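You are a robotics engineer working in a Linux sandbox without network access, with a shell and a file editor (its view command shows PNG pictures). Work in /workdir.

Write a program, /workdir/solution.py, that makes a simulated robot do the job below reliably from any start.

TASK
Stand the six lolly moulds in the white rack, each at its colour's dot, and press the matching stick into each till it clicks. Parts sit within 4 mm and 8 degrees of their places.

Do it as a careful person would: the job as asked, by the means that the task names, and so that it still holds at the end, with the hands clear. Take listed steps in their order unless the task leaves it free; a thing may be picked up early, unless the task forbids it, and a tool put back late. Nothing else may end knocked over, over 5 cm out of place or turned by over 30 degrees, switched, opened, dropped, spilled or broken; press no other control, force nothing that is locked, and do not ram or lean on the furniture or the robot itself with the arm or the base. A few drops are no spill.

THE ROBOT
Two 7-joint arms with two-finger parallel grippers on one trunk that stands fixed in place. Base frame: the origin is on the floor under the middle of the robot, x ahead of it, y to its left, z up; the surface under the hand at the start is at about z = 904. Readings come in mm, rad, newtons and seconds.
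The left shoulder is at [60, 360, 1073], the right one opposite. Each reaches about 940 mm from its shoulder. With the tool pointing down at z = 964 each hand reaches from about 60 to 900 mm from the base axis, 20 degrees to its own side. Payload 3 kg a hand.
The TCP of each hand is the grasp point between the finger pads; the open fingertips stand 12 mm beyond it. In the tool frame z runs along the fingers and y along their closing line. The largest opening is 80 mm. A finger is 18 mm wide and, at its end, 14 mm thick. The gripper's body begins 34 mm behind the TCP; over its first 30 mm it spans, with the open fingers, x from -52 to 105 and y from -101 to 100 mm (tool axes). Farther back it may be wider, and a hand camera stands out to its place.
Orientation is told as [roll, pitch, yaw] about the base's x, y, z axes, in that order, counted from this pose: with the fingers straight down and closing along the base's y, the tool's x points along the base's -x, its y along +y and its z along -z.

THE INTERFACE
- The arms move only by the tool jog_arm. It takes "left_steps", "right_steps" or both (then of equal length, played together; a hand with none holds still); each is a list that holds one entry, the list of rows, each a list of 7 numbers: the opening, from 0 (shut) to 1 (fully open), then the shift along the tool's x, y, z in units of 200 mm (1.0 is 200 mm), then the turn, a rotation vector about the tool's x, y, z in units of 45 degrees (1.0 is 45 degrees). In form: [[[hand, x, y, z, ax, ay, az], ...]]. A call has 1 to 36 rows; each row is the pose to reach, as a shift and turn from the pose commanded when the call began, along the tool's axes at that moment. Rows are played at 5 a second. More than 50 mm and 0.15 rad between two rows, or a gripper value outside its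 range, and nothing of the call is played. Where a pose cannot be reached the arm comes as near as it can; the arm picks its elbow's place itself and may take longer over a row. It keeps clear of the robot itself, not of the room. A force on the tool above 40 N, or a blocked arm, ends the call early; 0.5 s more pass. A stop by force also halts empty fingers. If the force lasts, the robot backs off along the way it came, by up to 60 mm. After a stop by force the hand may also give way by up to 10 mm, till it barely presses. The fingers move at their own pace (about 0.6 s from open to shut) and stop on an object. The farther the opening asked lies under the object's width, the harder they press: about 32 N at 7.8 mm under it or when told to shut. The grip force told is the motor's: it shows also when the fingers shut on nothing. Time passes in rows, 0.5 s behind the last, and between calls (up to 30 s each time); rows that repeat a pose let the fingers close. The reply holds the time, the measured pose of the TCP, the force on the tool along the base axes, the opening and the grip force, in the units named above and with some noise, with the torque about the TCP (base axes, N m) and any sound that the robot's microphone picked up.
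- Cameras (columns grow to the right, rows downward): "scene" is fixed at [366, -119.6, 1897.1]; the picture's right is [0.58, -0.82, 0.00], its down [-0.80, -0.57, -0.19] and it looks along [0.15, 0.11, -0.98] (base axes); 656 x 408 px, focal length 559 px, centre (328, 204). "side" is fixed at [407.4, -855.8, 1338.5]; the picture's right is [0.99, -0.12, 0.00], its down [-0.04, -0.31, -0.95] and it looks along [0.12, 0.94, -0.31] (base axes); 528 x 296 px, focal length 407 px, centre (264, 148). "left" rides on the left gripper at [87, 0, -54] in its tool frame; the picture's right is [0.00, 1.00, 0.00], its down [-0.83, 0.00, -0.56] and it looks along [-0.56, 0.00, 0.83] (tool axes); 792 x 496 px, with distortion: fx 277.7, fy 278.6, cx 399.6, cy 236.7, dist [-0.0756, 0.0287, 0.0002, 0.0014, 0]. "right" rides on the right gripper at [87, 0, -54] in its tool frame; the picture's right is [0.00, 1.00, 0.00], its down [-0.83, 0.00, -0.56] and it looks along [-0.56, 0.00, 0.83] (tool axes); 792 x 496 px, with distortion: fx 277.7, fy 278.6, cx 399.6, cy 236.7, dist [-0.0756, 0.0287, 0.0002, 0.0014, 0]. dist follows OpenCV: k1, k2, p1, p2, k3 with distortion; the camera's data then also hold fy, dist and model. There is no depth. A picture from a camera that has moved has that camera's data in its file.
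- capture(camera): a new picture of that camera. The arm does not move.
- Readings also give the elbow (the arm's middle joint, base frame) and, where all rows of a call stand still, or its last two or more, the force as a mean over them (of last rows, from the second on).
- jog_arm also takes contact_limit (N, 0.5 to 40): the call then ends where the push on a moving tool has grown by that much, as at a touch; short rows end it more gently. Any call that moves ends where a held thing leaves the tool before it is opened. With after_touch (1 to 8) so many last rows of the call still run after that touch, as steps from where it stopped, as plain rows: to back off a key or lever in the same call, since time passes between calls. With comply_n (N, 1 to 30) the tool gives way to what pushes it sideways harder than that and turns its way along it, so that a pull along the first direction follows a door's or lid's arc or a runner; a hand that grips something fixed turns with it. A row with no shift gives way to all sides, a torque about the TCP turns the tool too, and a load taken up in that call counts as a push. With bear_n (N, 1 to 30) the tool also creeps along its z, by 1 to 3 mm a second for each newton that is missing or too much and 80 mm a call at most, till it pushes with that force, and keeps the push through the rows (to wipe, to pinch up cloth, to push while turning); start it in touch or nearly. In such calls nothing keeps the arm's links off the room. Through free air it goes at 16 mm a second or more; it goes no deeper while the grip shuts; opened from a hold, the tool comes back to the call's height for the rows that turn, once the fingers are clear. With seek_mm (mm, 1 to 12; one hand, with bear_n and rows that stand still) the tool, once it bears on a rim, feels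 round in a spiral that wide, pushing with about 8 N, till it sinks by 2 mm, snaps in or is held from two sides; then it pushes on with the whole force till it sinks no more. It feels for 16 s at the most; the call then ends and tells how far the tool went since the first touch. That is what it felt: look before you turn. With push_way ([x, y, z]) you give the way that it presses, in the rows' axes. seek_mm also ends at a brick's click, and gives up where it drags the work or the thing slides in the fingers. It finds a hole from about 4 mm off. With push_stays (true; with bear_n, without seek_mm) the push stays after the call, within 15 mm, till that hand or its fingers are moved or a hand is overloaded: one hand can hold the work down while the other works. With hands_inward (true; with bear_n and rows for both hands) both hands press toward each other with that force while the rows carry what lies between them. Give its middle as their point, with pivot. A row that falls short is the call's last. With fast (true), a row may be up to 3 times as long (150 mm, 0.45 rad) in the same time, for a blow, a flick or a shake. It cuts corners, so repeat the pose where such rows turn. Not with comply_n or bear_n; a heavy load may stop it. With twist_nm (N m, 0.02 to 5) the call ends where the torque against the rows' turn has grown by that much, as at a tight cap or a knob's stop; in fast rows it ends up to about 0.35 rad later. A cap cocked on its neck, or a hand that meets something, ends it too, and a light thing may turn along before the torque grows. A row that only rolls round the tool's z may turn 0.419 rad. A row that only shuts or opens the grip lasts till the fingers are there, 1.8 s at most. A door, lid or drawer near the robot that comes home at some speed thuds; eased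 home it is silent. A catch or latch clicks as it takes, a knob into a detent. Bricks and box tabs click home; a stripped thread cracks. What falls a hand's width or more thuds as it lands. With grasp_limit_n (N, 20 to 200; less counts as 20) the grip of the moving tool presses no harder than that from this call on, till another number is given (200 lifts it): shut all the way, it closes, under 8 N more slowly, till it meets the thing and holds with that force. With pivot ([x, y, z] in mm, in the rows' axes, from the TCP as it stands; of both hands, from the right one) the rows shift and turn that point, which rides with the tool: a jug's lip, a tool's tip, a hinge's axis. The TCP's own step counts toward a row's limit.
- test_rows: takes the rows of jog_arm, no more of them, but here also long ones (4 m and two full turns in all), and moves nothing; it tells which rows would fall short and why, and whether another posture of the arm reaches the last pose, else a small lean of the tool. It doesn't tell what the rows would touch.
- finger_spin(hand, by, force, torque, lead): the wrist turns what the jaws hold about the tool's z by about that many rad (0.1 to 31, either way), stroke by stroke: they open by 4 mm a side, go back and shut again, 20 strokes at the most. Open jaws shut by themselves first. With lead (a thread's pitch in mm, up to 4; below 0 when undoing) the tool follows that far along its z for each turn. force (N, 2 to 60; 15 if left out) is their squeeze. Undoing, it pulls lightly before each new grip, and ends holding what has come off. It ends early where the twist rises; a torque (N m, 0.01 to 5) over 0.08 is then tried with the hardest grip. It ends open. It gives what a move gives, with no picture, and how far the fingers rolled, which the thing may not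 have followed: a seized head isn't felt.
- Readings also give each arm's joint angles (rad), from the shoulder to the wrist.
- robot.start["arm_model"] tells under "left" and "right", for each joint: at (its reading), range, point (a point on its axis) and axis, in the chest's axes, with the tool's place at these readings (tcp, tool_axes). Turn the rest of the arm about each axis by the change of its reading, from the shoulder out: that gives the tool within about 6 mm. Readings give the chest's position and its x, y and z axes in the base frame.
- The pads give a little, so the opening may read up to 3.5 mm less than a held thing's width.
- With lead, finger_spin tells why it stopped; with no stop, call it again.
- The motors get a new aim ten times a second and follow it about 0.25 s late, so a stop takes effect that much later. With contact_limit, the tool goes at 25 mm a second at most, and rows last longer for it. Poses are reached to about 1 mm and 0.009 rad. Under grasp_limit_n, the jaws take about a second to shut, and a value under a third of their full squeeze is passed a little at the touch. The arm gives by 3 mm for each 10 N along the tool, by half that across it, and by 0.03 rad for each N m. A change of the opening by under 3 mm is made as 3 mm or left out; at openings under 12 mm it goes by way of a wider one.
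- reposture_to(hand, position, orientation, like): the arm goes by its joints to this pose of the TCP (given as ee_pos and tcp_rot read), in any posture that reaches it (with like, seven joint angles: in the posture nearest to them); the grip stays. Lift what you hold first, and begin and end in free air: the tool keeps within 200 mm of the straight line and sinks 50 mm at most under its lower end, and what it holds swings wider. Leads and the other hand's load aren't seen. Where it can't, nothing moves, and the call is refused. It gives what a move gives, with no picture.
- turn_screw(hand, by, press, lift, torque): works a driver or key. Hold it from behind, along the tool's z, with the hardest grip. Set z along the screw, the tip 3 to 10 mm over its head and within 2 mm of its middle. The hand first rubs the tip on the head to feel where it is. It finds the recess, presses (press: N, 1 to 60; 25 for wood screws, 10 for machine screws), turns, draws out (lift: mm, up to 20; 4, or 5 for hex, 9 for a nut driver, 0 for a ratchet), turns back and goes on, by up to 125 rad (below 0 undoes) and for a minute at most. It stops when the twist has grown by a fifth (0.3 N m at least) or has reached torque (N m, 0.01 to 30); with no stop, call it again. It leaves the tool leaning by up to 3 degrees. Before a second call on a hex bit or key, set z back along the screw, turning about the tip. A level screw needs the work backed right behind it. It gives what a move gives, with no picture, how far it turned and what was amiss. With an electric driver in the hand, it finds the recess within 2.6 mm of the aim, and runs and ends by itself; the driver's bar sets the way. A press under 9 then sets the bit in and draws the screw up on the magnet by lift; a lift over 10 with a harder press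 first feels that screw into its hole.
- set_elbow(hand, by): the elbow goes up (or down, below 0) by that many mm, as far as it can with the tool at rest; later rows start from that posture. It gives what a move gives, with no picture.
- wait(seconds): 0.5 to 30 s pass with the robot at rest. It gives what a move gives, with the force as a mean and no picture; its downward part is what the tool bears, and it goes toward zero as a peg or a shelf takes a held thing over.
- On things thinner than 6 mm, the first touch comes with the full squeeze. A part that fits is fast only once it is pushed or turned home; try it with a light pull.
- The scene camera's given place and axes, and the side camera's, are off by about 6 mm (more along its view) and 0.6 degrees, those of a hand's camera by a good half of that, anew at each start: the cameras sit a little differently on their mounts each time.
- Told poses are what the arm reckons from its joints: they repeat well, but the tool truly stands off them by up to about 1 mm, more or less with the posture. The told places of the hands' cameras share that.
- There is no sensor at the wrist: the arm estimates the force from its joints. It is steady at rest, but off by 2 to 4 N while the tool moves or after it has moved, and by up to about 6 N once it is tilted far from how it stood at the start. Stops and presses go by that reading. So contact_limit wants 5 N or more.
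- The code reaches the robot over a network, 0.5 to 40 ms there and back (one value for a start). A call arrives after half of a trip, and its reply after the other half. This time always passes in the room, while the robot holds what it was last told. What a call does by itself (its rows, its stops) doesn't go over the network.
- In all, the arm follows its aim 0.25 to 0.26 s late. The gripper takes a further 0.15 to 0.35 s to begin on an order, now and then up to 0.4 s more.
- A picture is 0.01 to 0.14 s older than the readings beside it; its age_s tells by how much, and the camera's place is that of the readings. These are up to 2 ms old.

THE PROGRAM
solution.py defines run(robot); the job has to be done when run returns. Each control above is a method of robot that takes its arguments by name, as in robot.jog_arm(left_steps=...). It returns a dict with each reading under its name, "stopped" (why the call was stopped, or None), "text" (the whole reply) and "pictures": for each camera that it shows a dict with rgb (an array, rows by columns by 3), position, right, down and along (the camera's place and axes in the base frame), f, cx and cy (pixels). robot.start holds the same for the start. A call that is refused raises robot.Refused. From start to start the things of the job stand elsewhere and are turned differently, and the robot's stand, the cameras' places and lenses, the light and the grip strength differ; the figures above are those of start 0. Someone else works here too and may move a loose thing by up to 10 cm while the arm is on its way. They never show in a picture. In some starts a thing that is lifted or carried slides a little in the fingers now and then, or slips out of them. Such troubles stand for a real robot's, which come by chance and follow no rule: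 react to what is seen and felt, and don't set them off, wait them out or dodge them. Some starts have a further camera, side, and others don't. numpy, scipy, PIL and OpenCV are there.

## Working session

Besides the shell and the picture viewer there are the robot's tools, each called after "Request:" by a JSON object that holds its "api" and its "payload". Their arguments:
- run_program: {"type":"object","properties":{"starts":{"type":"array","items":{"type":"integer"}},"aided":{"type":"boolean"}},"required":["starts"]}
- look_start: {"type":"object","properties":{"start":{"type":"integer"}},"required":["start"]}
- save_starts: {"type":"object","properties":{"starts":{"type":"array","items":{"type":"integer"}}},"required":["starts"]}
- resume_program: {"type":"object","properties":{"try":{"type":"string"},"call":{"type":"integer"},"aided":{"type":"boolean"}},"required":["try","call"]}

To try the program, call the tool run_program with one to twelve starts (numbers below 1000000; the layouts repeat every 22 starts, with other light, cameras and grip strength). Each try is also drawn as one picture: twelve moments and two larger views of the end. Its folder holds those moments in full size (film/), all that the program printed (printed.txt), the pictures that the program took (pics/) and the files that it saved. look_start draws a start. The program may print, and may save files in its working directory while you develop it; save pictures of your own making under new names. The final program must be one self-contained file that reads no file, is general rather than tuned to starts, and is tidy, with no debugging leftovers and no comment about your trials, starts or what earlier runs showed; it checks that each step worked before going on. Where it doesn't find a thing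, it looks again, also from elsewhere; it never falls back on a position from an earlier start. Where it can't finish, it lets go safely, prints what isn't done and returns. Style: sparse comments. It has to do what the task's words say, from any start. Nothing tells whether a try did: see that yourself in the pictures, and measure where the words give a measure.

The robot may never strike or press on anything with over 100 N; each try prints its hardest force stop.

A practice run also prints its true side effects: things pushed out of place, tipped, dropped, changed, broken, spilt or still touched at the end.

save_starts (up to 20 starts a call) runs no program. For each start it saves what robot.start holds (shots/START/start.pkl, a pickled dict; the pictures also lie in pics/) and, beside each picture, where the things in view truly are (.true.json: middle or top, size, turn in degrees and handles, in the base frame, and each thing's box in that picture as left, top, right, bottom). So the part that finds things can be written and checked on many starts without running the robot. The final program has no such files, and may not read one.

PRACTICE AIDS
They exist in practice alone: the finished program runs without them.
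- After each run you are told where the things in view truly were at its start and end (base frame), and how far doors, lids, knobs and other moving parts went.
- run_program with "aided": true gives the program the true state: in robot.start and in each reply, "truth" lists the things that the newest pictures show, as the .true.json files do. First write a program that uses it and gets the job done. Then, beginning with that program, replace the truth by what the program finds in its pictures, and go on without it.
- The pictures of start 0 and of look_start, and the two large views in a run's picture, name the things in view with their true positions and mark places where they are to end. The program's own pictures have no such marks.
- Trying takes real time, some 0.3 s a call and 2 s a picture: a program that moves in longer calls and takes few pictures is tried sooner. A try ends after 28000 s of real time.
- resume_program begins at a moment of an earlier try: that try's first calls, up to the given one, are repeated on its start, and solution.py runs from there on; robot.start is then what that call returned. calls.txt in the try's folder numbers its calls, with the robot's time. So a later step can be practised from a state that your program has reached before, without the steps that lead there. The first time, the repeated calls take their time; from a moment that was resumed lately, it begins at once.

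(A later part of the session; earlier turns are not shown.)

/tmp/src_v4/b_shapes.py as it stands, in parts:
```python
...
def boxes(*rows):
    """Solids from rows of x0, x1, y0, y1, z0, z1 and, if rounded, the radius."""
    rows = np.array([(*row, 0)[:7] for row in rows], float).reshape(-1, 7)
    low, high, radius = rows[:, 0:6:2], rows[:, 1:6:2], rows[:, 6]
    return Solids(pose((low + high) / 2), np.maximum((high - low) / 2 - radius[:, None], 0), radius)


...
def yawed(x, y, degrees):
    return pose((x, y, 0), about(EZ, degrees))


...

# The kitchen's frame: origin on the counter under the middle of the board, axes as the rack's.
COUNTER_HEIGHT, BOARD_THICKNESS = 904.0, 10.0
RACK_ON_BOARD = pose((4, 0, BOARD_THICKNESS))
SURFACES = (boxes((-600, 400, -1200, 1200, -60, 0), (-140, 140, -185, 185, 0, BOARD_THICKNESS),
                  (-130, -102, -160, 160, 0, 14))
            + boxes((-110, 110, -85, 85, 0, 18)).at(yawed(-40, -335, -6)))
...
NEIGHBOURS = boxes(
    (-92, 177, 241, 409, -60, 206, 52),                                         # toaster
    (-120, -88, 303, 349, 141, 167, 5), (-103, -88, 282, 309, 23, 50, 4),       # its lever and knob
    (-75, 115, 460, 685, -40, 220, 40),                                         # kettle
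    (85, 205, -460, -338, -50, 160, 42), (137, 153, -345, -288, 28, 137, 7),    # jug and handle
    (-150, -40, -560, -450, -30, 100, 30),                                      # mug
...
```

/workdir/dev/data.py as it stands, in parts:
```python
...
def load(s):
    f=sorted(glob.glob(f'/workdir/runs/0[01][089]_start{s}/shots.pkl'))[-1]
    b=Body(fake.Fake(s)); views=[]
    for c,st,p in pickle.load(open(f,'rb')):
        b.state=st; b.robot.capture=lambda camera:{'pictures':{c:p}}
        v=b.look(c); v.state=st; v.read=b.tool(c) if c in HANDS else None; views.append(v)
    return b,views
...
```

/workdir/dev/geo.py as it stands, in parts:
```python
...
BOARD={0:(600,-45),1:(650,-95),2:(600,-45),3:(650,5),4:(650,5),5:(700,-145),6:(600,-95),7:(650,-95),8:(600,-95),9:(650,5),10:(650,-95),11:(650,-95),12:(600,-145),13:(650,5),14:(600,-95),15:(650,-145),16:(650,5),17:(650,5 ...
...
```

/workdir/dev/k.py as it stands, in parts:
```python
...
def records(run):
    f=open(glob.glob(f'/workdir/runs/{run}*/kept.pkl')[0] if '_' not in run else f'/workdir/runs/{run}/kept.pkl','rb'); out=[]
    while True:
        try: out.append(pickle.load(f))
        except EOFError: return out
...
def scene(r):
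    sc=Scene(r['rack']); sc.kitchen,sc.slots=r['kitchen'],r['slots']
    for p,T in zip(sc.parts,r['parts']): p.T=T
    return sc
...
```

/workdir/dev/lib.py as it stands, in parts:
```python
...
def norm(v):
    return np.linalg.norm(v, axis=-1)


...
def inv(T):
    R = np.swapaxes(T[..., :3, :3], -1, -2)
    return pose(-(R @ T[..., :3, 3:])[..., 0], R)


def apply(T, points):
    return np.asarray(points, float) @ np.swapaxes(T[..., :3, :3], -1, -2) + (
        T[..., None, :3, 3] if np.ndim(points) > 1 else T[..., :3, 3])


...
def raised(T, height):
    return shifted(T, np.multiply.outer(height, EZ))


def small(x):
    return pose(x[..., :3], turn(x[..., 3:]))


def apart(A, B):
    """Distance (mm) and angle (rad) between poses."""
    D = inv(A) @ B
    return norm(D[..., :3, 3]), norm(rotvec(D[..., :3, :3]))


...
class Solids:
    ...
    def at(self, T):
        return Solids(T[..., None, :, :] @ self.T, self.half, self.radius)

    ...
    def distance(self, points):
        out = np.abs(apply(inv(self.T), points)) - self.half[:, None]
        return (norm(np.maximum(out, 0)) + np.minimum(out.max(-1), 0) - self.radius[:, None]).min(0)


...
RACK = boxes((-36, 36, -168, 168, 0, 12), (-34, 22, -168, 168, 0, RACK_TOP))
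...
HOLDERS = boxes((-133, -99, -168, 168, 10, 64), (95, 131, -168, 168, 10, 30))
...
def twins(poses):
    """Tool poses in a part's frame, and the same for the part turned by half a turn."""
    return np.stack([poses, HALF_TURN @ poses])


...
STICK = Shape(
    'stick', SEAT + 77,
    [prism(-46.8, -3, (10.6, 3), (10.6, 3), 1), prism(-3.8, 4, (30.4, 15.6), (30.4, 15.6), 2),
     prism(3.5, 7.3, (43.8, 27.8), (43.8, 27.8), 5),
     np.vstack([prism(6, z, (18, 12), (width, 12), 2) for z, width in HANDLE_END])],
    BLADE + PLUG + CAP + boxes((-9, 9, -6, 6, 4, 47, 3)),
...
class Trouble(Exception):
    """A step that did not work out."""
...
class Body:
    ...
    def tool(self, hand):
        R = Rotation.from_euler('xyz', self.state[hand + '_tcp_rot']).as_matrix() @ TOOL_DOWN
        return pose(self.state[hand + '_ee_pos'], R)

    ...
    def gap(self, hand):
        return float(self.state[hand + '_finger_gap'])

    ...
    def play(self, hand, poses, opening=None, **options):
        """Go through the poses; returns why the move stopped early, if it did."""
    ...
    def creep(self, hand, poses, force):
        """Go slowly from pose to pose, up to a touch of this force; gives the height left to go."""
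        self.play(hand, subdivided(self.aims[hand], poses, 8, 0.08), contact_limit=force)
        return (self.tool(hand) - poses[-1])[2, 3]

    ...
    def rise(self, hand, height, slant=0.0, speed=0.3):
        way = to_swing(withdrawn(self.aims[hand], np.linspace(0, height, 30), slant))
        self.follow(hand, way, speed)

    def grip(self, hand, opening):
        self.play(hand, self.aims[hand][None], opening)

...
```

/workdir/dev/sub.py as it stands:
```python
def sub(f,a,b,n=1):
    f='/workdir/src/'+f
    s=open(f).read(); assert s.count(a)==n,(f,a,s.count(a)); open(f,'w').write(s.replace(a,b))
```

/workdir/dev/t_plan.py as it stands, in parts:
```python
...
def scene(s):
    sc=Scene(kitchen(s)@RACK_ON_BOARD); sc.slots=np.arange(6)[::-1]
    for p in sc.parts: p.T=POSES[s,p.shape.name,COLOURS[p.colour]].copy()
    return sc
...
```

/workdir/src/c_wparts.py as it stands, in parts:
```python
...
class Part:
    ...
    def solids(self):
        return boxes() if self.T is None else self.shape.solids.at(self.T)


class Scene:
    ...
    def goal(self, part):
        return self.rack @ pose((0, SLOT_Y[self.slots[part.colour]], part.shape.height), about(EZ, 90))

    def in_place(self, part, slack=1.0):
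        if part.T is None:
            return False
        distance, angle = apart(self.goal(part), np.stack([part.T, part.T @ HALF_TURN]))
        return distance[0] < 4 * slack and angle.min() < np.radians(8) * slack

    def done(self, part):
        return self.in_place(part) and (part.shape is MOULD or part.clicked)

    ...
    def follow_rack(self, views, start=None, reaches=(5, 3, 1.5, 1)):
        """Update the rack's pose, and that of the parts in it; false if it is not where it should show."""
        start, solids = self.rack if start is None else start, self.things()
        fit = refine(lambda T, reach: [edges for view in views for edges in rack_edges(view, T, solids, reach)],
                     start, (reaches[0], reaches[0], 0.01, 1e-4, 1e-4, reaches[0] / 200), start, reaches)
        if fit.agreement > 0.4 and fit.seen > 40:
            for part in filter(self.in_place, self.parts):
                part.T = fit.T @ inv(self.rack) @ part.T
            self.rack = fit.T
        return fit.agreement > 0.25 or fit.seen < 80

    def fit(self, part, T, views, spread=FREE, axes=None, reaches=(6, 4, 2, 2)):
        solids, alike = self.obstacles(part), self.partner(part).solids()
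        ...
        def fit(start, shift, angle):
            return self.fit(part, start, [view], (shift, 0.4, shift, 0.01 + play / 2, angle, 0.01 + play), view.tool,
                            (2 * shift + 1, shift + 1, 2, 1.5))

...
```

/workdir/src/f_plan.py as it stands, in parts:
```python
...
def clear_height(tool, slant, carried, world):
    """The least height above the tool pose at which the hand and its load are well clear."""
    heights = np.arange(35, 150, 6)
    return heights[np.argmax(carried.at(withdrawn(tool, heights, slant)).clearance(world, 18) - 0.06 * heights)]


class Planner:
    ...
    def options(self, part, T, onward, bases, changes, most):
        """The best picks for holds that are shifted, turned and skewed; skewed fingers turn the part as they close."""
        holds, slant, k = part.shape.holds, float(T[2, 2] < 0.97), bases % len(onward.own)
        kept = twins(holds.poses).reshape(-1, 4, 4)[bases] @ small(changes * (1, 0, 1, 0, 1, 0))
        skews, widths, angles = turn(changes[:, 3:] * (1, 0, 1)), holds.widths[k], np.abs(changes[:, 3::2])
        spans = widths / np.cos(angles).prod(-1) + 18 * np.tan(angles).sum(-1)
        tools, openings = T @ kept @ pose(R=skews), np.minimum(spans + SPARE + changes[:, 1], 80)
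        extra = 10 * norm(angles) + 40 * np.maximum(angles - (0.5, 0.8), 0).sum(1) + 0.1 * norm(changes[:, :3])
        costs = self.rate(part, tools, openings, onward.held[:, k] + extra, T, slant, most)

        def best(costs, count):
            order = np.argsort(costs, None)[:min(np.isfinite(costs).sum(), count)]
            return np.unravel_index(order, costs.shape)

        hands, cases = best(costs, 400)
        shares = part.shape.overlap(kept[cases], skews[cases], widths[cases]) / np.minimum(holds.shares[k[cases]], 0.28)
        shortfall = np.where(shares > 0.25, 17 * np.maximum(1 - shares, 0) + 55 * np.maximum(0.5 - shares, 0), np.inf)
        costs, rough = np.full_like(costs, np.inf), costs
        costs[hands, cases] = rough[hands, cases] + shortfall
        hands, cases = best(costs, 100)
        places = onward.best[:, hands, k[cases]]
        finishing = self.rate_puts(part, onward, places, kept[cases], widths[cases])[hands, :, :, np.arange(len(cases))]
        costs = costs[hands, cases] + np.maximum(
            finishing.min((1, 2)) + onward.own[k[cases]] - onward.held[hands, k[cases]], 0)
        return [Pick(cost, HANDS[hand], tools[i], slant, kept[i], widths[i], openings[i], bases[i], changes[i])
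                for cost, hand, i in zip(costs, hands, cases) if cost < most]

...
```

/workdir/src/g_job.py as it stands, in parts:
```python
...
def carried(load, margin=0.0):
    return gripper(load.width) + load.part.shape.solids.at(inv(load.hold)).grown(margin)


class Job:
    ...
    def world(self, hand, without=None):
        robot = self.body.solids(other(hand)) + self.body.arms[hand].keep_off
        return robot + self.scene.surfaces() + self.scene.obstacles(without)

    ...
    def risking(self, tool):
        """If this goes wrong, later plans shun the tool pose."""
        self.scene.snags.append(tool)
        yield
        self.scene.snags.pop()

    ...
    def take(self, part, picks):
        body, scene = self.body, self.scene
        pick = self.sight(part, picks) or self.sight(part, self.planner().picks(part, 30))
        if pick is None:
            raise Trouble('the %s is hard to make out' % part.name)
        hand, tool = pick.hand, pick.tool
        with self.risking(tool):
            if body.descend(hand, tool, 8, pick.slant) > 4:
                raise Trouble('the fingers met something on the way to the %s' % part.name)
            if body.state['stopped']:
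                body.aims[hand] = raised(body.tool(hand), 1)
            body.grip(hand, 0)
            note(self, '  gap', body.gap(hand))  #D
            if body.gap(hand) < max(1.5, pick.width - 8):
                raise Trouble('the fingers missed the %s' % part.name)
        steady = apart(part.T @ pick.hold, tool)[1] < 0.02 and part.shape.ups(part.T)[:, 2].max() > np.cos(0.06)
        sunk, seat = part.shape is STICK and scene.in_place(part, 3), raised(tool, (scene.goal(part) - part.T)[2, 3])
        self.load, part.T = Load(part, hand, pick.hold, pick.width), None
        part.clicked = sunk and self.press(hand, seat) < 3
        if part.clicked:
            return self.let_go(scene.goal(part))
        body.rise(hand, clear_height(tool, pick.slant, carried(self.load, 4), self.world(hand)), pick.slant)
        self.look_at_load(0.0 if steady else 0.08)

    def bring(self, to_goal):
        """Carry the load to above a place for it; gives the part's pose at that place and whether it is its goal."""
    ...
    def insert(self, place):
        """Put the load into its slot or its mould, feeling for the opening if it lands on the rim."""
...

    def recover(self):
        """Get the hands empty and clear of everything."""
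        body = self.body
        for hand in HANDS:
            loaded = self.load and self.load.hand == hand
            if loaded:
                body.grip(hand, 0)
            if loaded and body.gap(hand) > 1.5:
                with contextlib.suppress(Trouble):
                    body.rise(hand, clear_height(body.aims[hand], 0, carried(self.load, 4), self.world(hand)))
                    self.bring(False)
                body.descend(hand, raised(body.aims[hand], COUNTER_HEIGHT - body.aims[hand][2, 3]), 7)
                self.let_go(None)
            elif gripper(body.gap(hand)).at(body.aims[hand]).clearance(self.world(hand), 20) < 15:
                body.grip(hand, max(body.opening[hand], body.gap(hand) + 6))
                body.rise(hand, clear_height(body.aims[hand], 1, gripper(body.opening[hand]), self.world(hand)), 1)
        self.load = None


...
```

```bash
cd /workdir/dev && cat > t_tr4.py <<'E'
from k import *
import json
np.set_printoptions(precision=0,suppress=True,linewidth=200)
n=0
for run in sys.argv[1:]:
  try: r=pickle.load(open(f'/workdir/runs/{run}/kept.pkl','rb'))
  except Exception: continue
  if not r.get('truth') or r['time']>100: continue
  lay=int(run.split('start')[1])%22; ref={}
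  for f in glob.glob(f'/workdir/shots/{lay}/**/*.true.json',recursive=True):
      d=json.load(open(f))
      for t in (d if isinstance(d,list) else d['things']): ref[t['name'].replace('lolly ','')]=np.array(t.get('centre',t.get('middle')))
  n+=1
  for k,t in r['truth'].items():
      if k in ref and norm(ref[k]-t['centre'])>4: print(run,k,ref[k],t['centre'])
print(n)
E
python3 t_tr4.py $(ls ../runs | grep -E '^0(1[1-4]|2[234])') | head -40
```

```text
41
```

```bash
cd /workdir && cat > /tmp/e5.py <<'E'
import sys; sys.path.insert(0,'/workdir/dev')
from sub import sub
sub('c_wparts.py', """    def done(self, part):
""", """    def socketed(self, part):
        \"\"\"Whether the part stands in a holder or in the rack, where it jams if it is turned.\"\"\"
        sockets = HOLDERS.at(self.kitchen) + RACK.at(self.rack)
        return part.T[2, 2] > 0.97 and sockets.distance(apply(part.T, [(0, 0, -34)]))[0] < 3

    def done(self, part):
""")
sub('f_plan.py', """        kept = twins(holds.poses).reshape(-1, 4, 4)[bases] @ small(changes * (1, 0, 1, 0, 1, 0))
""", """        if self.scene.socketed(part):
            changes = changes * (1, 1, 1, 0, 1, 0)
        kept = twins(holds.poses).reshape(-1, 4, 4)[bases] @ small(changes * (1, 0, 1, 0, 1, 0))
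""")
sub('g_job.py', """        hand, tool = pick.hand, pick.tool
        with self.risking(tool):
""", """        hand, tool, sunk = pick.hand, pick.tool, part.shape is STICK and scene.in_place(part, 3)
        with self.risking(tool):
""")
sub('g_job.py', """                raise Trouble('the fingers missed the %s' % part.name)
""", """                raise Trouble('the fingers missed the %s' % part.name)
            if scene.socketed(part) and not sunk and body.creep(hand, raised(tool, 20)[None], 7) < -5:
                body.play(hand, tool[None])
                raise Trouble('the %s jams' % part.name)
""")
sub('g_job.py', """        sunk, seat = part.shape is STICK and scene.in_place(part, 3), raised(tool, (scene.goal(part) - part.T)[2, 3])
""", """        seat = raised(tool, (scene.goal(part) - part.T)[2, 3])
""")
sub('g_job.py', """        body.rise(hand, clear_height(tool, pick.slant, carried(self.load, 4), self.world(hand)), pick.slant)
""", """        body.rise(hand, clear_height(body.aims[hand], pick.slant, carried(self.load, 4), self.world(hand)), pick.slant)
""")
sub('g_job.py', """    def recover(self):
""", """    def holding(self, hand):
        if self.load and self.load.hand == hand:
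            self.body.grip(hand, 0)
            return self.body.gap(hand) > 1.5
        return False

    def recover(self):
""")
sub('g_job.py', """            loaded = self.load and self.load.hand == hand
            if loaded:
                body.grip(hand, 0)
            if loaded and body.gap(hand) > 1.5:
""", """            if self.holding(hand):
""")
sub('g_job.py', """                    self.bring(False)
""", """                    self.bring(False)
            if self.holding(hand):
""")
E
python3 /tmp/e5.py && bash dev/build.sh dev && sed -n '/def recover/,/self.load = None/p' src/g_job.py
```

```text
    def recover(self):
        """Get the hands empty and clear of everything."""
        body = self.body
        for hand in HANDS:
            if self.holding(hand):
                with contextlib.suppress(Trouble):
                    body.rise(hand, clear_height(body.aims[hand], 0, carried(self.load, 4), self.world(hand)))
                    self.bring(False)
            if self.holding(hand):
                body.descend(hand, raised(body.aims[hand], COUNTER_HEIGHT - body.aims[hand][2, 3]), 7)
                self.let_go(None)
            elif gripper(body.gap(hand)).at(body.aims[hand]).clearance(self.world(hand), 20) < 15:
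                body.grip(hand, max(body.opening[hand], body.gap(hand) + 6))
                body.rise(hand, clear_height(body.aims[hand], 1, gripper(body.opening[hand]), self.world(hand)), 1)
        self.load = None
```

```bash
cd /workdir && grep -n 'SURFACES\|HOLDERS\|\.kitchen' src/*.py | cut -c1-170; grep -ln 'SURFACES\|\.kitchen' dev/*.py | tr '\n' ' '; cat src/a_core.py
```

```text
src/b_shapes.py:100:SURFACES = (boxes((-600, 400, -1200, 1200, -60, 0), (-140, 140, -185, 185, 0, BOARD_THICKNESS),
src/b_shapes.py:103:HOLDERS = boxes((-133, -99, -168, 168, 10, 64), (95, 131, -168, 168, 10, 30))
src/c_wparts.py:100:        self.rack, self.kitchen, self.slots = rack, rack @ inv(RACK_ON_BOARD), None
src/c_wparts.py:108:        return SURFACES.at(self.kitchen)
src/c_wparts.py:111:        return sum((part.solids() for part in self.parts if part is not without), (NEIGHBOURS + HOLDERS).at(self.kitchen))
src/c_wparts.py:127:        sockets = HOLDERS.at(self.kitchen) + RACK.at(self.rack)
src/c_wparts.py:136:        self.kitchen = self.rack @ inv(RACK_ON_BOARD)
src/c_wparts.py:219:        sunk = -NEIGHBOURS.at(self.kitchen).distance(apply(fit.T, part.shape.core)).min()
src/c_wparts.py:236:        clouds = colour_clouds(views, self.obstacles(), points.reshape(-1, 3) + self.kitchen[:3, 3])
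src/f_plan.py:85:            room = np.minimum(things.distance(apply(self.scene.kitchen, spots + 20 * EZ)), 125)
src/f_plan.py:88:            poses.append(self.scene.kitchen @ pose(spot - np.outer(lowest, EZ), about(EZ, 10 * side) @ R))
src/f_plan.py:195:        headings = about(EZ, np.arange(0, 360, 15)) @ self.scene.kitchen[:3, 0]
src/g_job.py:74:        if gripper(80).at(self.body.tool(hand)).clearance(UNSEEN.at(self.scene.kitchen), 9) > 8:
src/g_job.py:75:            world = world + UNSEEN.at(self.scene.kitchen)
src/g_job.py:77:            T = self.scene.kitchen @ from_swing(spot * np.tile((1, arm.side), 3))
src/z_debug.py:23:    rec = dict(kind=kind, time=job.body.state['time'], part=part and sc.parts.index(part), T=T, rack=sc.rack, kitchen=sc.kitchen, slots=sc.slots,
dev/k.py dev/lib.py dev/t_arm.py dev/t_d5.py dev/t_d8.py dev/t_lean.py dev/t_pair.py dev/t_why.py dev/v_stuck.py dev/x_survey.py """Stand six lolly moulds in their rack and press the matching stick into each."""
import collections
import contextlib
import copy
import functools
import itertools

import cv2
import numpy as np
from scipy import ndimage
from scipy.optimize import linear_sum_assignment
from scipy.spatial.transform import Rotation

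HANDS = ('left', 'right')
COLOURS = ('red', 'orange', 'yellow', 'green', 'blue', 'purple')
EX, EY, EZ = np.eye(3)
TOOL_DOWN = np.diag([-1.0, 1.0, -1.0])
HALF_TURN = np.diag([-1.0, -1.0, 1.0, 1.0])


# ---------------------------------------------------------------- poses (4 x 4, mm)

def norm(v):
    return np.linalg.norm(v, axis=-1)


def unit(v):
    v = np.asarray(v, float)
    return v / np.maximum(norm(v), 1e-9)[..., None]


def turn(rotvec):
    rotvec = np.asarray(rotvec, float)
    return Rotation.from_rotvec(rotvec.reshape(-1, 3)).as_matrix().reshape(rotvec.shape[:-1] + (3, 3))


def rotvec(R):
    return Rotation.from_matrix(R.reshape(-1, 3, 3)).as_rotvec().reshape(R.shape[:-2] + (3,))


def pose(p=(0, 0, 0), R=np.eye(3)):
    p, R = np.asarray(p, float), np.asarray(R, float)
    T = np.zeros(np.broadcast_shapes(p.shape[:-1], R.shape[:-2]) + (4, 4))
    T[..., :3, :3], T[..., :3, 3], T[..., 3, 3] = R, p, 1
    return T


def inv(T):
    R = np.swapaxes(T[..., :3, :3], -1, -2)
    return pose(-(R @ T[..., :3, 3:])[..., 0], R)


def apply(T, points):
    return np.asarray(points, float) @ np.swapaxes(T[..., :3, :3], -1, -2) + (
        T[..., None, :3, 3] if np.ndim(points) > 1 else T[..., :3, 3])


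def shifted(T, offset):
    return pose(T[..., :3, 3] + offset, T[..., :3, :3])


def raised(T, height):
    return shifted(T, np.multiply.outer(height, EZ))


def small(x):
    return pose(x[..., :3], turn(x[..., 3:]))


def apart(A, B):
    """Distance (mm) and angle (rad) between poses."""
    D = inv(A) @ B
    return norm(D[..., :3, 3]), norm(rotvec(D[..., :3, :3]))


def blend(A, B, s):
    """Poses at the fractions s of the straight way from A to B."""
    s = np.asarray(s, float)[..., None]
    w = rotvec(B[..., :3, :3] @ np.swapaxes(A[..., :3, :3], -1, -2))
    return pose(A[..., :3, 3] * (1 - s) + B[..., :3, 3] * s, turn(w * s) @ A[..., :3, :3])


def frame(z, x):
    """Axes with the given z and with x as near as possible to the given one."""
    z = unit(z)
    y = unit(np.cross(z, x))
    return np.stack([np.cross(y, z), y, np.broadcast_to(z, y.shape)], -1)


def about(axis, degrees):
    return turn(np.radians(degrees)[..., None] * np.asarray(axis, float))


def grid(*axes):
    return np.stack(np.meshgrid(*axes, indexing='ij'), -1)
```

```bash
cd /workdir && cat src/c_view.py
```

```text
# ---------------------------------------------------------------- pictures

CAMERA_MOUNT = pose((86.6, 0, -54.1), frame((-0.5615, 0, 0.8275), EY))
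MOUNT_SPREAD = np.array([2.3, 2.3, 4, 0.004, 0.004, 0.004])
# Where each colour lies in hue (degrees) and saturation (percent); gloss pales a colour and shade deepens it.
TINT_AREAS = (((-14, 34), (6, 34), (12, 75), (7, 120), (-14, 120)),
              ((9, 35), (22, 35), (25, 50), (29.5, 68), (33, 120), (8, 120), (13, 75)),
              ((44, 30), (68, 30), (68, 120), (33, 120), (39, 68), (41.5, 50)),
              ((85, 34), (145, 34), (145, 120), (72, 120), (72, 62)),
              ((196, 32), (236, 32), (236, 120), (196, 120)),
              ((247, 26), (309, 26), (309, 120), (247, 120)))
TINT_TABLES = [cv2.GaussianBlur(cv2.fillPoly(np.zeros((121, 720), np.float32),
                                             [np.int32((np.array(area) + (30, 0)) * (2, 1))], 1), (0, 0), 2.5, None, 4)
               for area in TINT_AREAS]


class Mount:
    """What has been measured of a camera: its offset from the told place, and its white."""

    def __init__(self):
        self.offset, self.white = np.eye(4), np.ones(3)


class View:
    """A picture with its camera, and the parts of the robot that may hide things in it."""

    def __init__(self, name, picture, mount, robot, gap=0.0):
        self.name, self.rgb, self.mount, self.gap = name, np.asarray(picture['rgb']), mount, gap
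        self.told = pose(picture['position'], frame(picture['along'], picture['right']))
        self.focal = np.array([picture['f'], picture.get('fy', picture['f'])])
        self.centre = np.array([picture['cx'], picture['cy']])
        self.dist = np.asarray(picture.get('dist', np.zeros(5)), float)
        self.size = np.array(self.rgb.shape[1::-1])
        self.tool = self.told @ inv(CAMERA_MOUNT)
        self.robot = robot + (fingers(gap) + HAND).at(self.tool) if name in HANDS else robot

    @property
    def pose(self):
        return self.told @ self.mount.offset

    def local(self, points):
        T = self.pose
        return (np.asarray(points, float) - T[:3, 3]) @ T[:3, :3]

    def project(self, points):
        local = self.local(points)
        depth = np.maximum(local[..., 2], 1e-3)
        x, y = local[..., 0] / depth, local[..., 1] / depth
        k1, k2, p1, p2, k3 = self.dist
        r = np.minimum(x * x + y * y, 5.0)
        g = 1 + r * (k1 + r * (k2 + r * k3))
        return np.stack([x * g + 2 * p1 * x * y + p2 * (r + 2 * x * x),
                         y * g + 2 * p2 * x * y + p1 * (r + 2 * y * y)], -1) * self.focal + self.centre

    def inside(self, pixels, border=0):
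        return ((pixels >= border) & (pixels <= self.size - 1 - border)).all(-1)

    def shows(self, points, solids):
        return self.inside(self.project(points), 4) & ~(self.robot + solids).hide(self.pose[:3, 3], points)

    def hsv(self, rgb=None):
        rgb = cv2.GaussianBlur(self.rgb.astype(np.float32), (0, 0), 0.7) if rgb is None else rgb
        return np.moveaxis(cv2.cvtColor((rgb / self.mount.white).astype(np.float32), cv2.COLOR_RGB2HSV), -1, 0)

    def shades(self):
        return np.log(cv2.GaussianBlur(self.rgb.astype(np.float32), (0, 0), 0.8) + 14)

    def darkness(self):
        return 1.5 * (6 - self.shades.max(-1))

    def tints(self):
        """For each of the six colours, how surely each pixel has it."""
        hue, saturation, value = self.hsv()
        column, line, lit = (hue + 30) % 360 * 2, saturation * 100, np.clip((value - 6) / 16, 0, 1)
        return [cv2.remap(table, column, line, cv2.INTER_LINEAR) * lit for table in TINT_TABLES]


def sample(image, pixels):
    flat = np.asarray(pixels, np.float32).reshape(-1, 2)
    padded = np.pad(flat, ((0, -len(flat) % 512), (0, 0))).reshape(-1, 512, 2)
    values = cv2.remap(image, padded, None, cv2.INTER_LINEAR)
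    return values.reshape((-1,) + image.shape[2:])[:len(flat)].reshape(pixels.shape[:-1] + image.shape[2:])


def outline(view, pieces, T, spacing=5.0):
    """Points on the silhouette of a thing made of convex pieces, and its outward normals in the picture."""
    hulls = []
    for piece in pieces:
        corners = apply(T, piece)
        local = view.local(corners)
        if local[:, 2].min() > 15:
            flat = (local[:, :2] / local[:, 2:] * view.focal).astype(np.float32)
            order = cv2.convexHull(flat, returnPoints=False)[:, 0]
            order = np.r_[order, order[0]]
            sides = np.diff(flat[order], axis=0)
            hulls.append((corners[order], flat[order], unit(sides[:, ::-1] * (1, -1)), norm(sides)))
    points, normals = [np.zeros((0, 3))], [np.zeros((0, 2))]
    for k, (corners, flat, outward, lengths) in enumerate(hulls):
        along = np.r_[0, np.cumsum(lengths)]
        marks = np.arange(spacing / 2, along[-1], max(spacing, along[-1] / 150))
        side = np.searchsorted(along, marks) - 1
        share = ((marks - along[side]) / lengths[side])[:, None]
        beside = flat[side] + share * (flat[side + 1] - flat[side]) + 2 * outward[side]
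        free = np.ones(len(side), bool)
        for _, other, other_outward, _ in hulls[:k] + hulls[k + 1:]:
            free &= (beside @ other_outward.T > (other[:-1] * other_outward).sum(1)).any(1)
        points.append((corners[side] + share * (corners[side + 1] - corners[side]))[free])
        normals.append(outward[side][free])
    return np.vstack(points), np.vstack(normals)


def find_edges(view, pixels, normals, belongs, reach, run):
    """How far out (px) along each normal the thing ends, and how clearly.

    The map `belongs` fails where a face is glossy, so smooth stretches up to `run` px long count as the thing's too.
    """
    def line(image, steps):
        return sample(image, pixels[:, None] + steps[..., None] * normals[:, None]).astype(np.float32)

    span = int(np.ceil(reach))
    steps = np.arange(-span - 3 - int(run), span + 4)
    shades, own = line(view.shades, steps), line(belongs, steps)
    rough = np.cumsum(3 * np.maximum(norm(np.diff(shades, axis=1, prepend=shades[:, :1])) - 0.04, 0) + 0.01, 1)
    joined = np.exp(np.maximum.accumulate(np.log(own + 1e-6) + rough, 1) - rough)
    last = lambda values, shift: values[:, len(steps) - 2 * span - 4 + shift:len(steps) - 3 + shift]
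    jump = norm(last(shades, 2) - last(shades, -2) + last(shades, 1) - last(shades, -1)) / 2
    fall = (np.clip((jump - 0.06) / 0.16, 0, 1) * jump / (ndimage.maximum_filter1d(jump, 5) + 1e-6)
            * (np.maximum(last(joined, -2), last(joined, -3)) - (last(own, 2) + last(own, 3)) / 2))
    best = (fall * (1 - 0.5 * np.abs(np.arange(-span, span + 1)) / reach)).argmax(1)
    colours = line(view.rgb, best[:, None] - span + np.arange(-2.75, 3, 0.5))
    change = colours[:, :2].mean(1) - colours[:, -2:].mean(1)
    share = ((colours - colours[:, -2:].mean(1)[:, None]) @ change[..., None])[..., 0] / (norm(change) ** 2 + 1)[:, None]
    offsets = best - span - 3 + np.clip((share - 0.15) / 0.7, 0, 1).sum(1) / 2
    clear = np.clip(fall[np.arange(len(best)), best] * 2.5 - 0.4, 0, 1)
    return offsets, clear * view.inside(pixels + offsets[:, None] * normals, 3)


class Edges:
    """The edges found in a picture near the expected outline of a thing."""

    def __init__(self, view, points, normals, belongs, reach, run=0):
        self.view, self.points = view, points
        pixels, scale = view.project(points), view.focal[0] / np.median(norm(view.local(points)))
        self.offsets, self.weights = find_edges(view, pixels, normals, belongs, max(3, reach * scale), run * scale)
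        self.slopes = ((view.project(points[:, None] + 0.01 * np.eye(3)) - pixels[:, None]) * normals[:, None]).sum(-1) * 100

    def by_motion(self, T):
        """How the outline shifts when the thing makes a small motion with the frame T."""
        slopes = self.slopes @ T[:3, :3]
        return np.c_[slopes, np.cross(apply(inv(T), self.points), slopes)]


def robust_step(rows, offsets, weights, x, spread, scale):
    """The step that explains most offsets, for unknowns now at x and expected within `spread` of zero."""
    step = np.zeros(len(x))
    for width in (4, 2, 1, 1):
        w = weights / (1 + ((offsets - rows @ step) / (scale * width)) ** 2) ** 2 / (2 * scale) ** 2
        step = np.linalg.solve(rows.T @ (rows * w[:, None]) + np.diag(spread ** -2.0),
                               rows.T @ (w * offsets) - x / spread ** 2)
    return step


Fit = collections.namedtuple('Fit', 'T agreement seen')


def refine(edges_at, T, spread, axes, reaches):
    """The pose near T that suits the edges best, the share of the outline that they confirm, and its length."""
    x, best = np.zeros(6), Fit(T, 0.0, 0)
    for reach in reaches:
        found = edges_at(best.T, reach)
        if not found:
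            return Fit(T, 0.0, 0)
        rows = np.vstack([e.by_motion(axes @ pose(x[:3])) for e in found])
        offsets, weights = np.concatenate([e.offsets for e in found]), np.concatenate([e.weights for e in found])
        step = robust_step(rows, offsets, weights, x, np.array(spread, float), 0.6 + reach / 4)
        x += step
        confirmed = weights * np.exp(-((offsets - rows @ step) / 1.6) ** 2)
        moved = axes @ small(x) @ inv(axes) @ T
        best = Fit(pose(moved[:3, 3], turn(rotvec(moved[:3, :3]))), confirmed.sum() / (len(weights) + 8), len(weights))
    return best


# ---------------------------------------------------------------- the rack

def dot_candidates(view, height):
    """Round coloured spots on white in the plane at this height."""
    step = 1.5
    points = grid(np.arange(250, 1000, step), np.arange(-600, 600, step), [height])[:, :, 0]
    flat = sample(view.rgb, view.project(points)).astype(np.float32)
    white = np.log(flat.min(-1) + 12)
    tint = np.log(flat.max(-1) + 12) - white
    radius = norm(grid(*[np.arange(-8, 9) * step] * 2))
    disc, ring = (radius < 5.5), (radius > 8.5) & (radius < 10.6)
    mean = lambda image, k: cv2.filter2D(image, -1, (k / k.sum()).astype(np.float32))
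    spread = np.sqrt(np.maximum(mean(white ** 2, ring) - mean(white, ring) ** 2, 0))
    score = np.minimum(mean(tint, disc) - mean(tint, ring), mean(white, ring) - mean(white, disc)) - spread
    score[mean(tint, ring) > 0.55] = 0
    peaks = (score == ndimage.maximum_filter(score, 9)) & (score > 0.12)
    order = np.argsort(-score[peaks])[:40]
    return points[peaks][order]


def find_rack(views):
    """Rough pose of the rack's foot, from the row of dots in any of the pictures."""
    best, best_score = None, 0
    for view in views:
        spots = dot_candidates(view, COUNTER_HEIGHT + BOARD_THICKNESS + RACK_TOP)
        for a, b in itertools.combinations(spots, 2):
            if abs(norm(b - a) - PITCH) > 5:
                continue
            for first in range(5):
                row = a + np.outer(np.arange(6) - first, b - a)
                gaps = norm(row[:, None] - spots)
                seen = gaps.min(1) < 7
                score = seen.sum() - gaps.min(1)[seen].mean() / 10 + 0.5 * (view.name in HANDS)
                if seen.all() and score > best_score:
                    best, best_score = (view, spots[gaps.argmin(1)]), score
    if best is None:
        return None
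    view, row = best
    across = unit(np.cross(row[-1] - row[0], EZ))
    bars = (row[1:] + row[:-1]) / 2
    sides = [sample(view.rgb, view.project(bars + s * 28 * across)).min(-1).mean() for s in (1, -1)]
    across *= 1 if sides[0] > sides[1] else -1
    return pose(row.mean(0) - DOT_X * across - RACK_TOP * EZ, frame(EZ, across))


def rack_edges(view, rack, solids, reach):
    _, saturation, value = view.hsv()
    found = []
    for pieces, belongs in ((DOTS, np.minimum(saturation * 2.5, 1)),
                            (PLATE, np.clip(1 - saturation * 3, 0, 1) * np.minimum(value / 110, 1))):
        points, normals = outline(view, pieces, rack, 3 if pieces is DOTS else 8)
        shown = view.shows(points, solids)
        if shown.any():
            found.append(Edges(view, points[shown], normals[shown], belongs, reach))
    return found


def pad_edges(view, reach):
    pieces = [PAD * (1, side, 1) + side * view.gap / 2 * EY for side in (1, -1)]
    points, normals = outline(view, pieces, view.tool, 4)
    outer = np.abs(apply(inv(view.tool), points)[:, 1]) > view.gap / 2 + 4
    return Edges(view, points[outer], normals[outer], view.darkness, reach)


def calibrate(views, rack, solids):
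    """Fit the rack's pose together with the cameras' offsets on their mounts."""
    mounts = list({view.name: view.mount for view in views}.items())
    spread = np.r_[30, 30, 1, 0.001, 0.001, 0.1,
                   np.concatenate([MOUNT_SPREAD * (1 if name in HANDS else 2) for name, _ in mounts])]
    x = np.zeros(len(spread))
    for reach in (12, 12, 8, 5, 3, 2, 1, 1):
        rows, found = [], []
        for view in views:
            column = 6 + 6 * [name for name, _ in mounts].index(view.name)
            on_rack = rack_edges(view, rack @ small(x[:6]), solids, reach)
            for edges in on_rack + ([pad_edges(view, reach)] if view.name in HANDS else []):
                block = np.zeros((len(edges.points), len(x)))
                block[:, :6] = edges.by_motion(rack) * (edges in on_rack)
                block[:, column:column + 6] = -edges.by_motion(view.pose)
                rows.append(block)
                found.append(edges)
        x += robust_step(np.vstack(rows), np.concatenate([e.offsets for e in found]),
                         np.concatenate([e.weights for e in found]), x, spread, 0.4 + reach / 4)
        for (_, mount), offset in zip(mounts, x[6:].reshape(-1, 6)):
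            mount.offset = small(offset)
    return rack @ small(x[:6])


def balance_white(views, rack, solids):
    points = apply(rack, grid([-28, -20], SLOT_Y[1:] - PITCH / 2, [RACK_TOP + 0.5]).reshape(-1, 3))
    for mount in {view.mount for view in views}:
        whites = np.vstack([sample(view.rgb, view.project(points))[view.shows(points, solids)]
                            for view in views if view.mount is mount])
        if len(whites):
            mount.white = np.median(whites, 0) / np.median(whites, 0).mean()


def read_dots(views, rack, solids):
    """For each colour the slot whose dot has it."""
    dots, votes = apply(rack, grid([DOT_X], SLOT_Y, [RACK_TOP + 0.5]).reshape(-1, 3)), np.zeros((6, 6))
    for view in views:
        votes += np.stack([sample(tint, view.project(dots)) for tint in view.tints]) * view.shows(dots, solids)
    colours, slots = linear_sum_assignment(-votes)
    return slots if (votes[colours, slots] > 0.5).sum() >= 5 else None
```

```bash
cd /workdir && cat > /tmp/e6.py <<'E'
import sys; sys.path.insert(0,'/workdir/dev')
from sub import sub
sub('b_shapes.py', """# The kitchen's frame: origin on the counter under the middle of the board, axes as the rack's.
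""", """# The board's frame: origin on the counter under its middle, axes as the rack's.
""")
sub('b_shapes.py', """SURFACES = (boxes((-600, 400, -1200, 1200, -60, 0), (-140, 140, -185, 185, 0, BOARD_THICKNESS),
                  (-130, -102, -160, 160, 0, 14))
            + boxes((-110, 110, -85, 85, 0, 18)).at(yawed(-40, -335, -6)))
HOLDERS = boxes((-133, -99, -168, 168, 10, 64), (95, 131, -168, 168, 10, 30))
""", """BOARD = boxes((-140, 140, -185, 185, 0, BOARD_THICKNESS), (-130, -102, -160, 160, 0, 14))
HOLDERS = boxes((-133, -99, -168, 168, 10, 64), (95, 131, -168, 168, 10, 30))

# What to keep clear of, in the kitchen's frame: that of the board as it is first seen.
COUNTER = boxes((-600, 400, -1200, 1200, -60, 0))
SCALE = boxes((-110, 110, -85, 85, 0, 18)).at(yawed(-40, -335, -6))
""")
sub('c_wparts.py', """        self.rack, self.kitchen, self.slots = rack, rack @ inv(RACK_ON_BOARD), None
""", """        self.rack, self.slots = rack, None
        self.kitchen = self.board = rack @ inv(RACK_ON_BOARD)
""")
sub('c_wparts.py', """        return SURFACES.at(self.kitchen)
""", """        return (COUNTER + SCALE).at(self.kitchen) + BOARD.at(self.board)
""")
sub('c_wparts.py', """        return sum((part.solids() for part in self.parts if part is not without), (NEIGHBOURS + HOLDERS).at(self.kitchen))
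""", """        return sum((part.solids() for part in self.parts if part is not without),
                   NEIGHBOURS.at(self.kitchen) + HOLDERS.at(self.board))
""")
sub('c_wparts.py', """HOLDERS.at(self.kitchen) + RACK""", """HOLDERS.at(self.board) + RACK""")
sub('c_wparts.py', """        self.kitchen = self.rack @ inv(RACK_ON_BOARD)
""", """        self.kitchen = self.board = self.rack @ inv(RACK_ON_BOARD)
""")
sub('c_wparts.py', """            self.rack = fit.T
""", """            self.rack = fit.T
            if apart(self.board @ RACK_ON_BOARD, self.rack)[0] > 12:
                self.board = self.rack @ inv(RACK_ON_BOARD)
""")
sub('z_debug.py', "kitchen=sc.kitchen,", "kitchen=sc.kitchen, board=sc.board,")
E
python3 /tmp/e6.py && sed -i "s/sc.kitchen,sc.slots=r\['kitchen'\],r\['slots'\]/sc.kitchen,sc.slots,sc.board=r['kitchen'],r['slots'],r.get('board',r['kitchen'])/" dev/k.py && bash dev/build.sh dev && cd dev && OMP_NUM_THREADS=1 python3 t_plan.py 0 2>&1 | tail -3
```

```text
0 yellow mould 8 l tilt 14 yaw -166 [  0   8 -28] w39  cl 12 | 8 l tilt 14 yaw -166 [  0   8 -28] w39  cl 12
0 red stick 14 l tilt 15 yaw -170 [-1 21  5] w4 [5 1] cl 10 | 15 r tilt 15 yaw 10 [-7 21  5] w4 [ 5 -2] cl 10
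0 orange stick 11 r tilt 1 yaw 90 [  0   8 -22] w11 [1 0] cl 6 | 12 r tilt 1 yaw 90 [  0   8 -22] w11 [ 1 -1] cl 6
```

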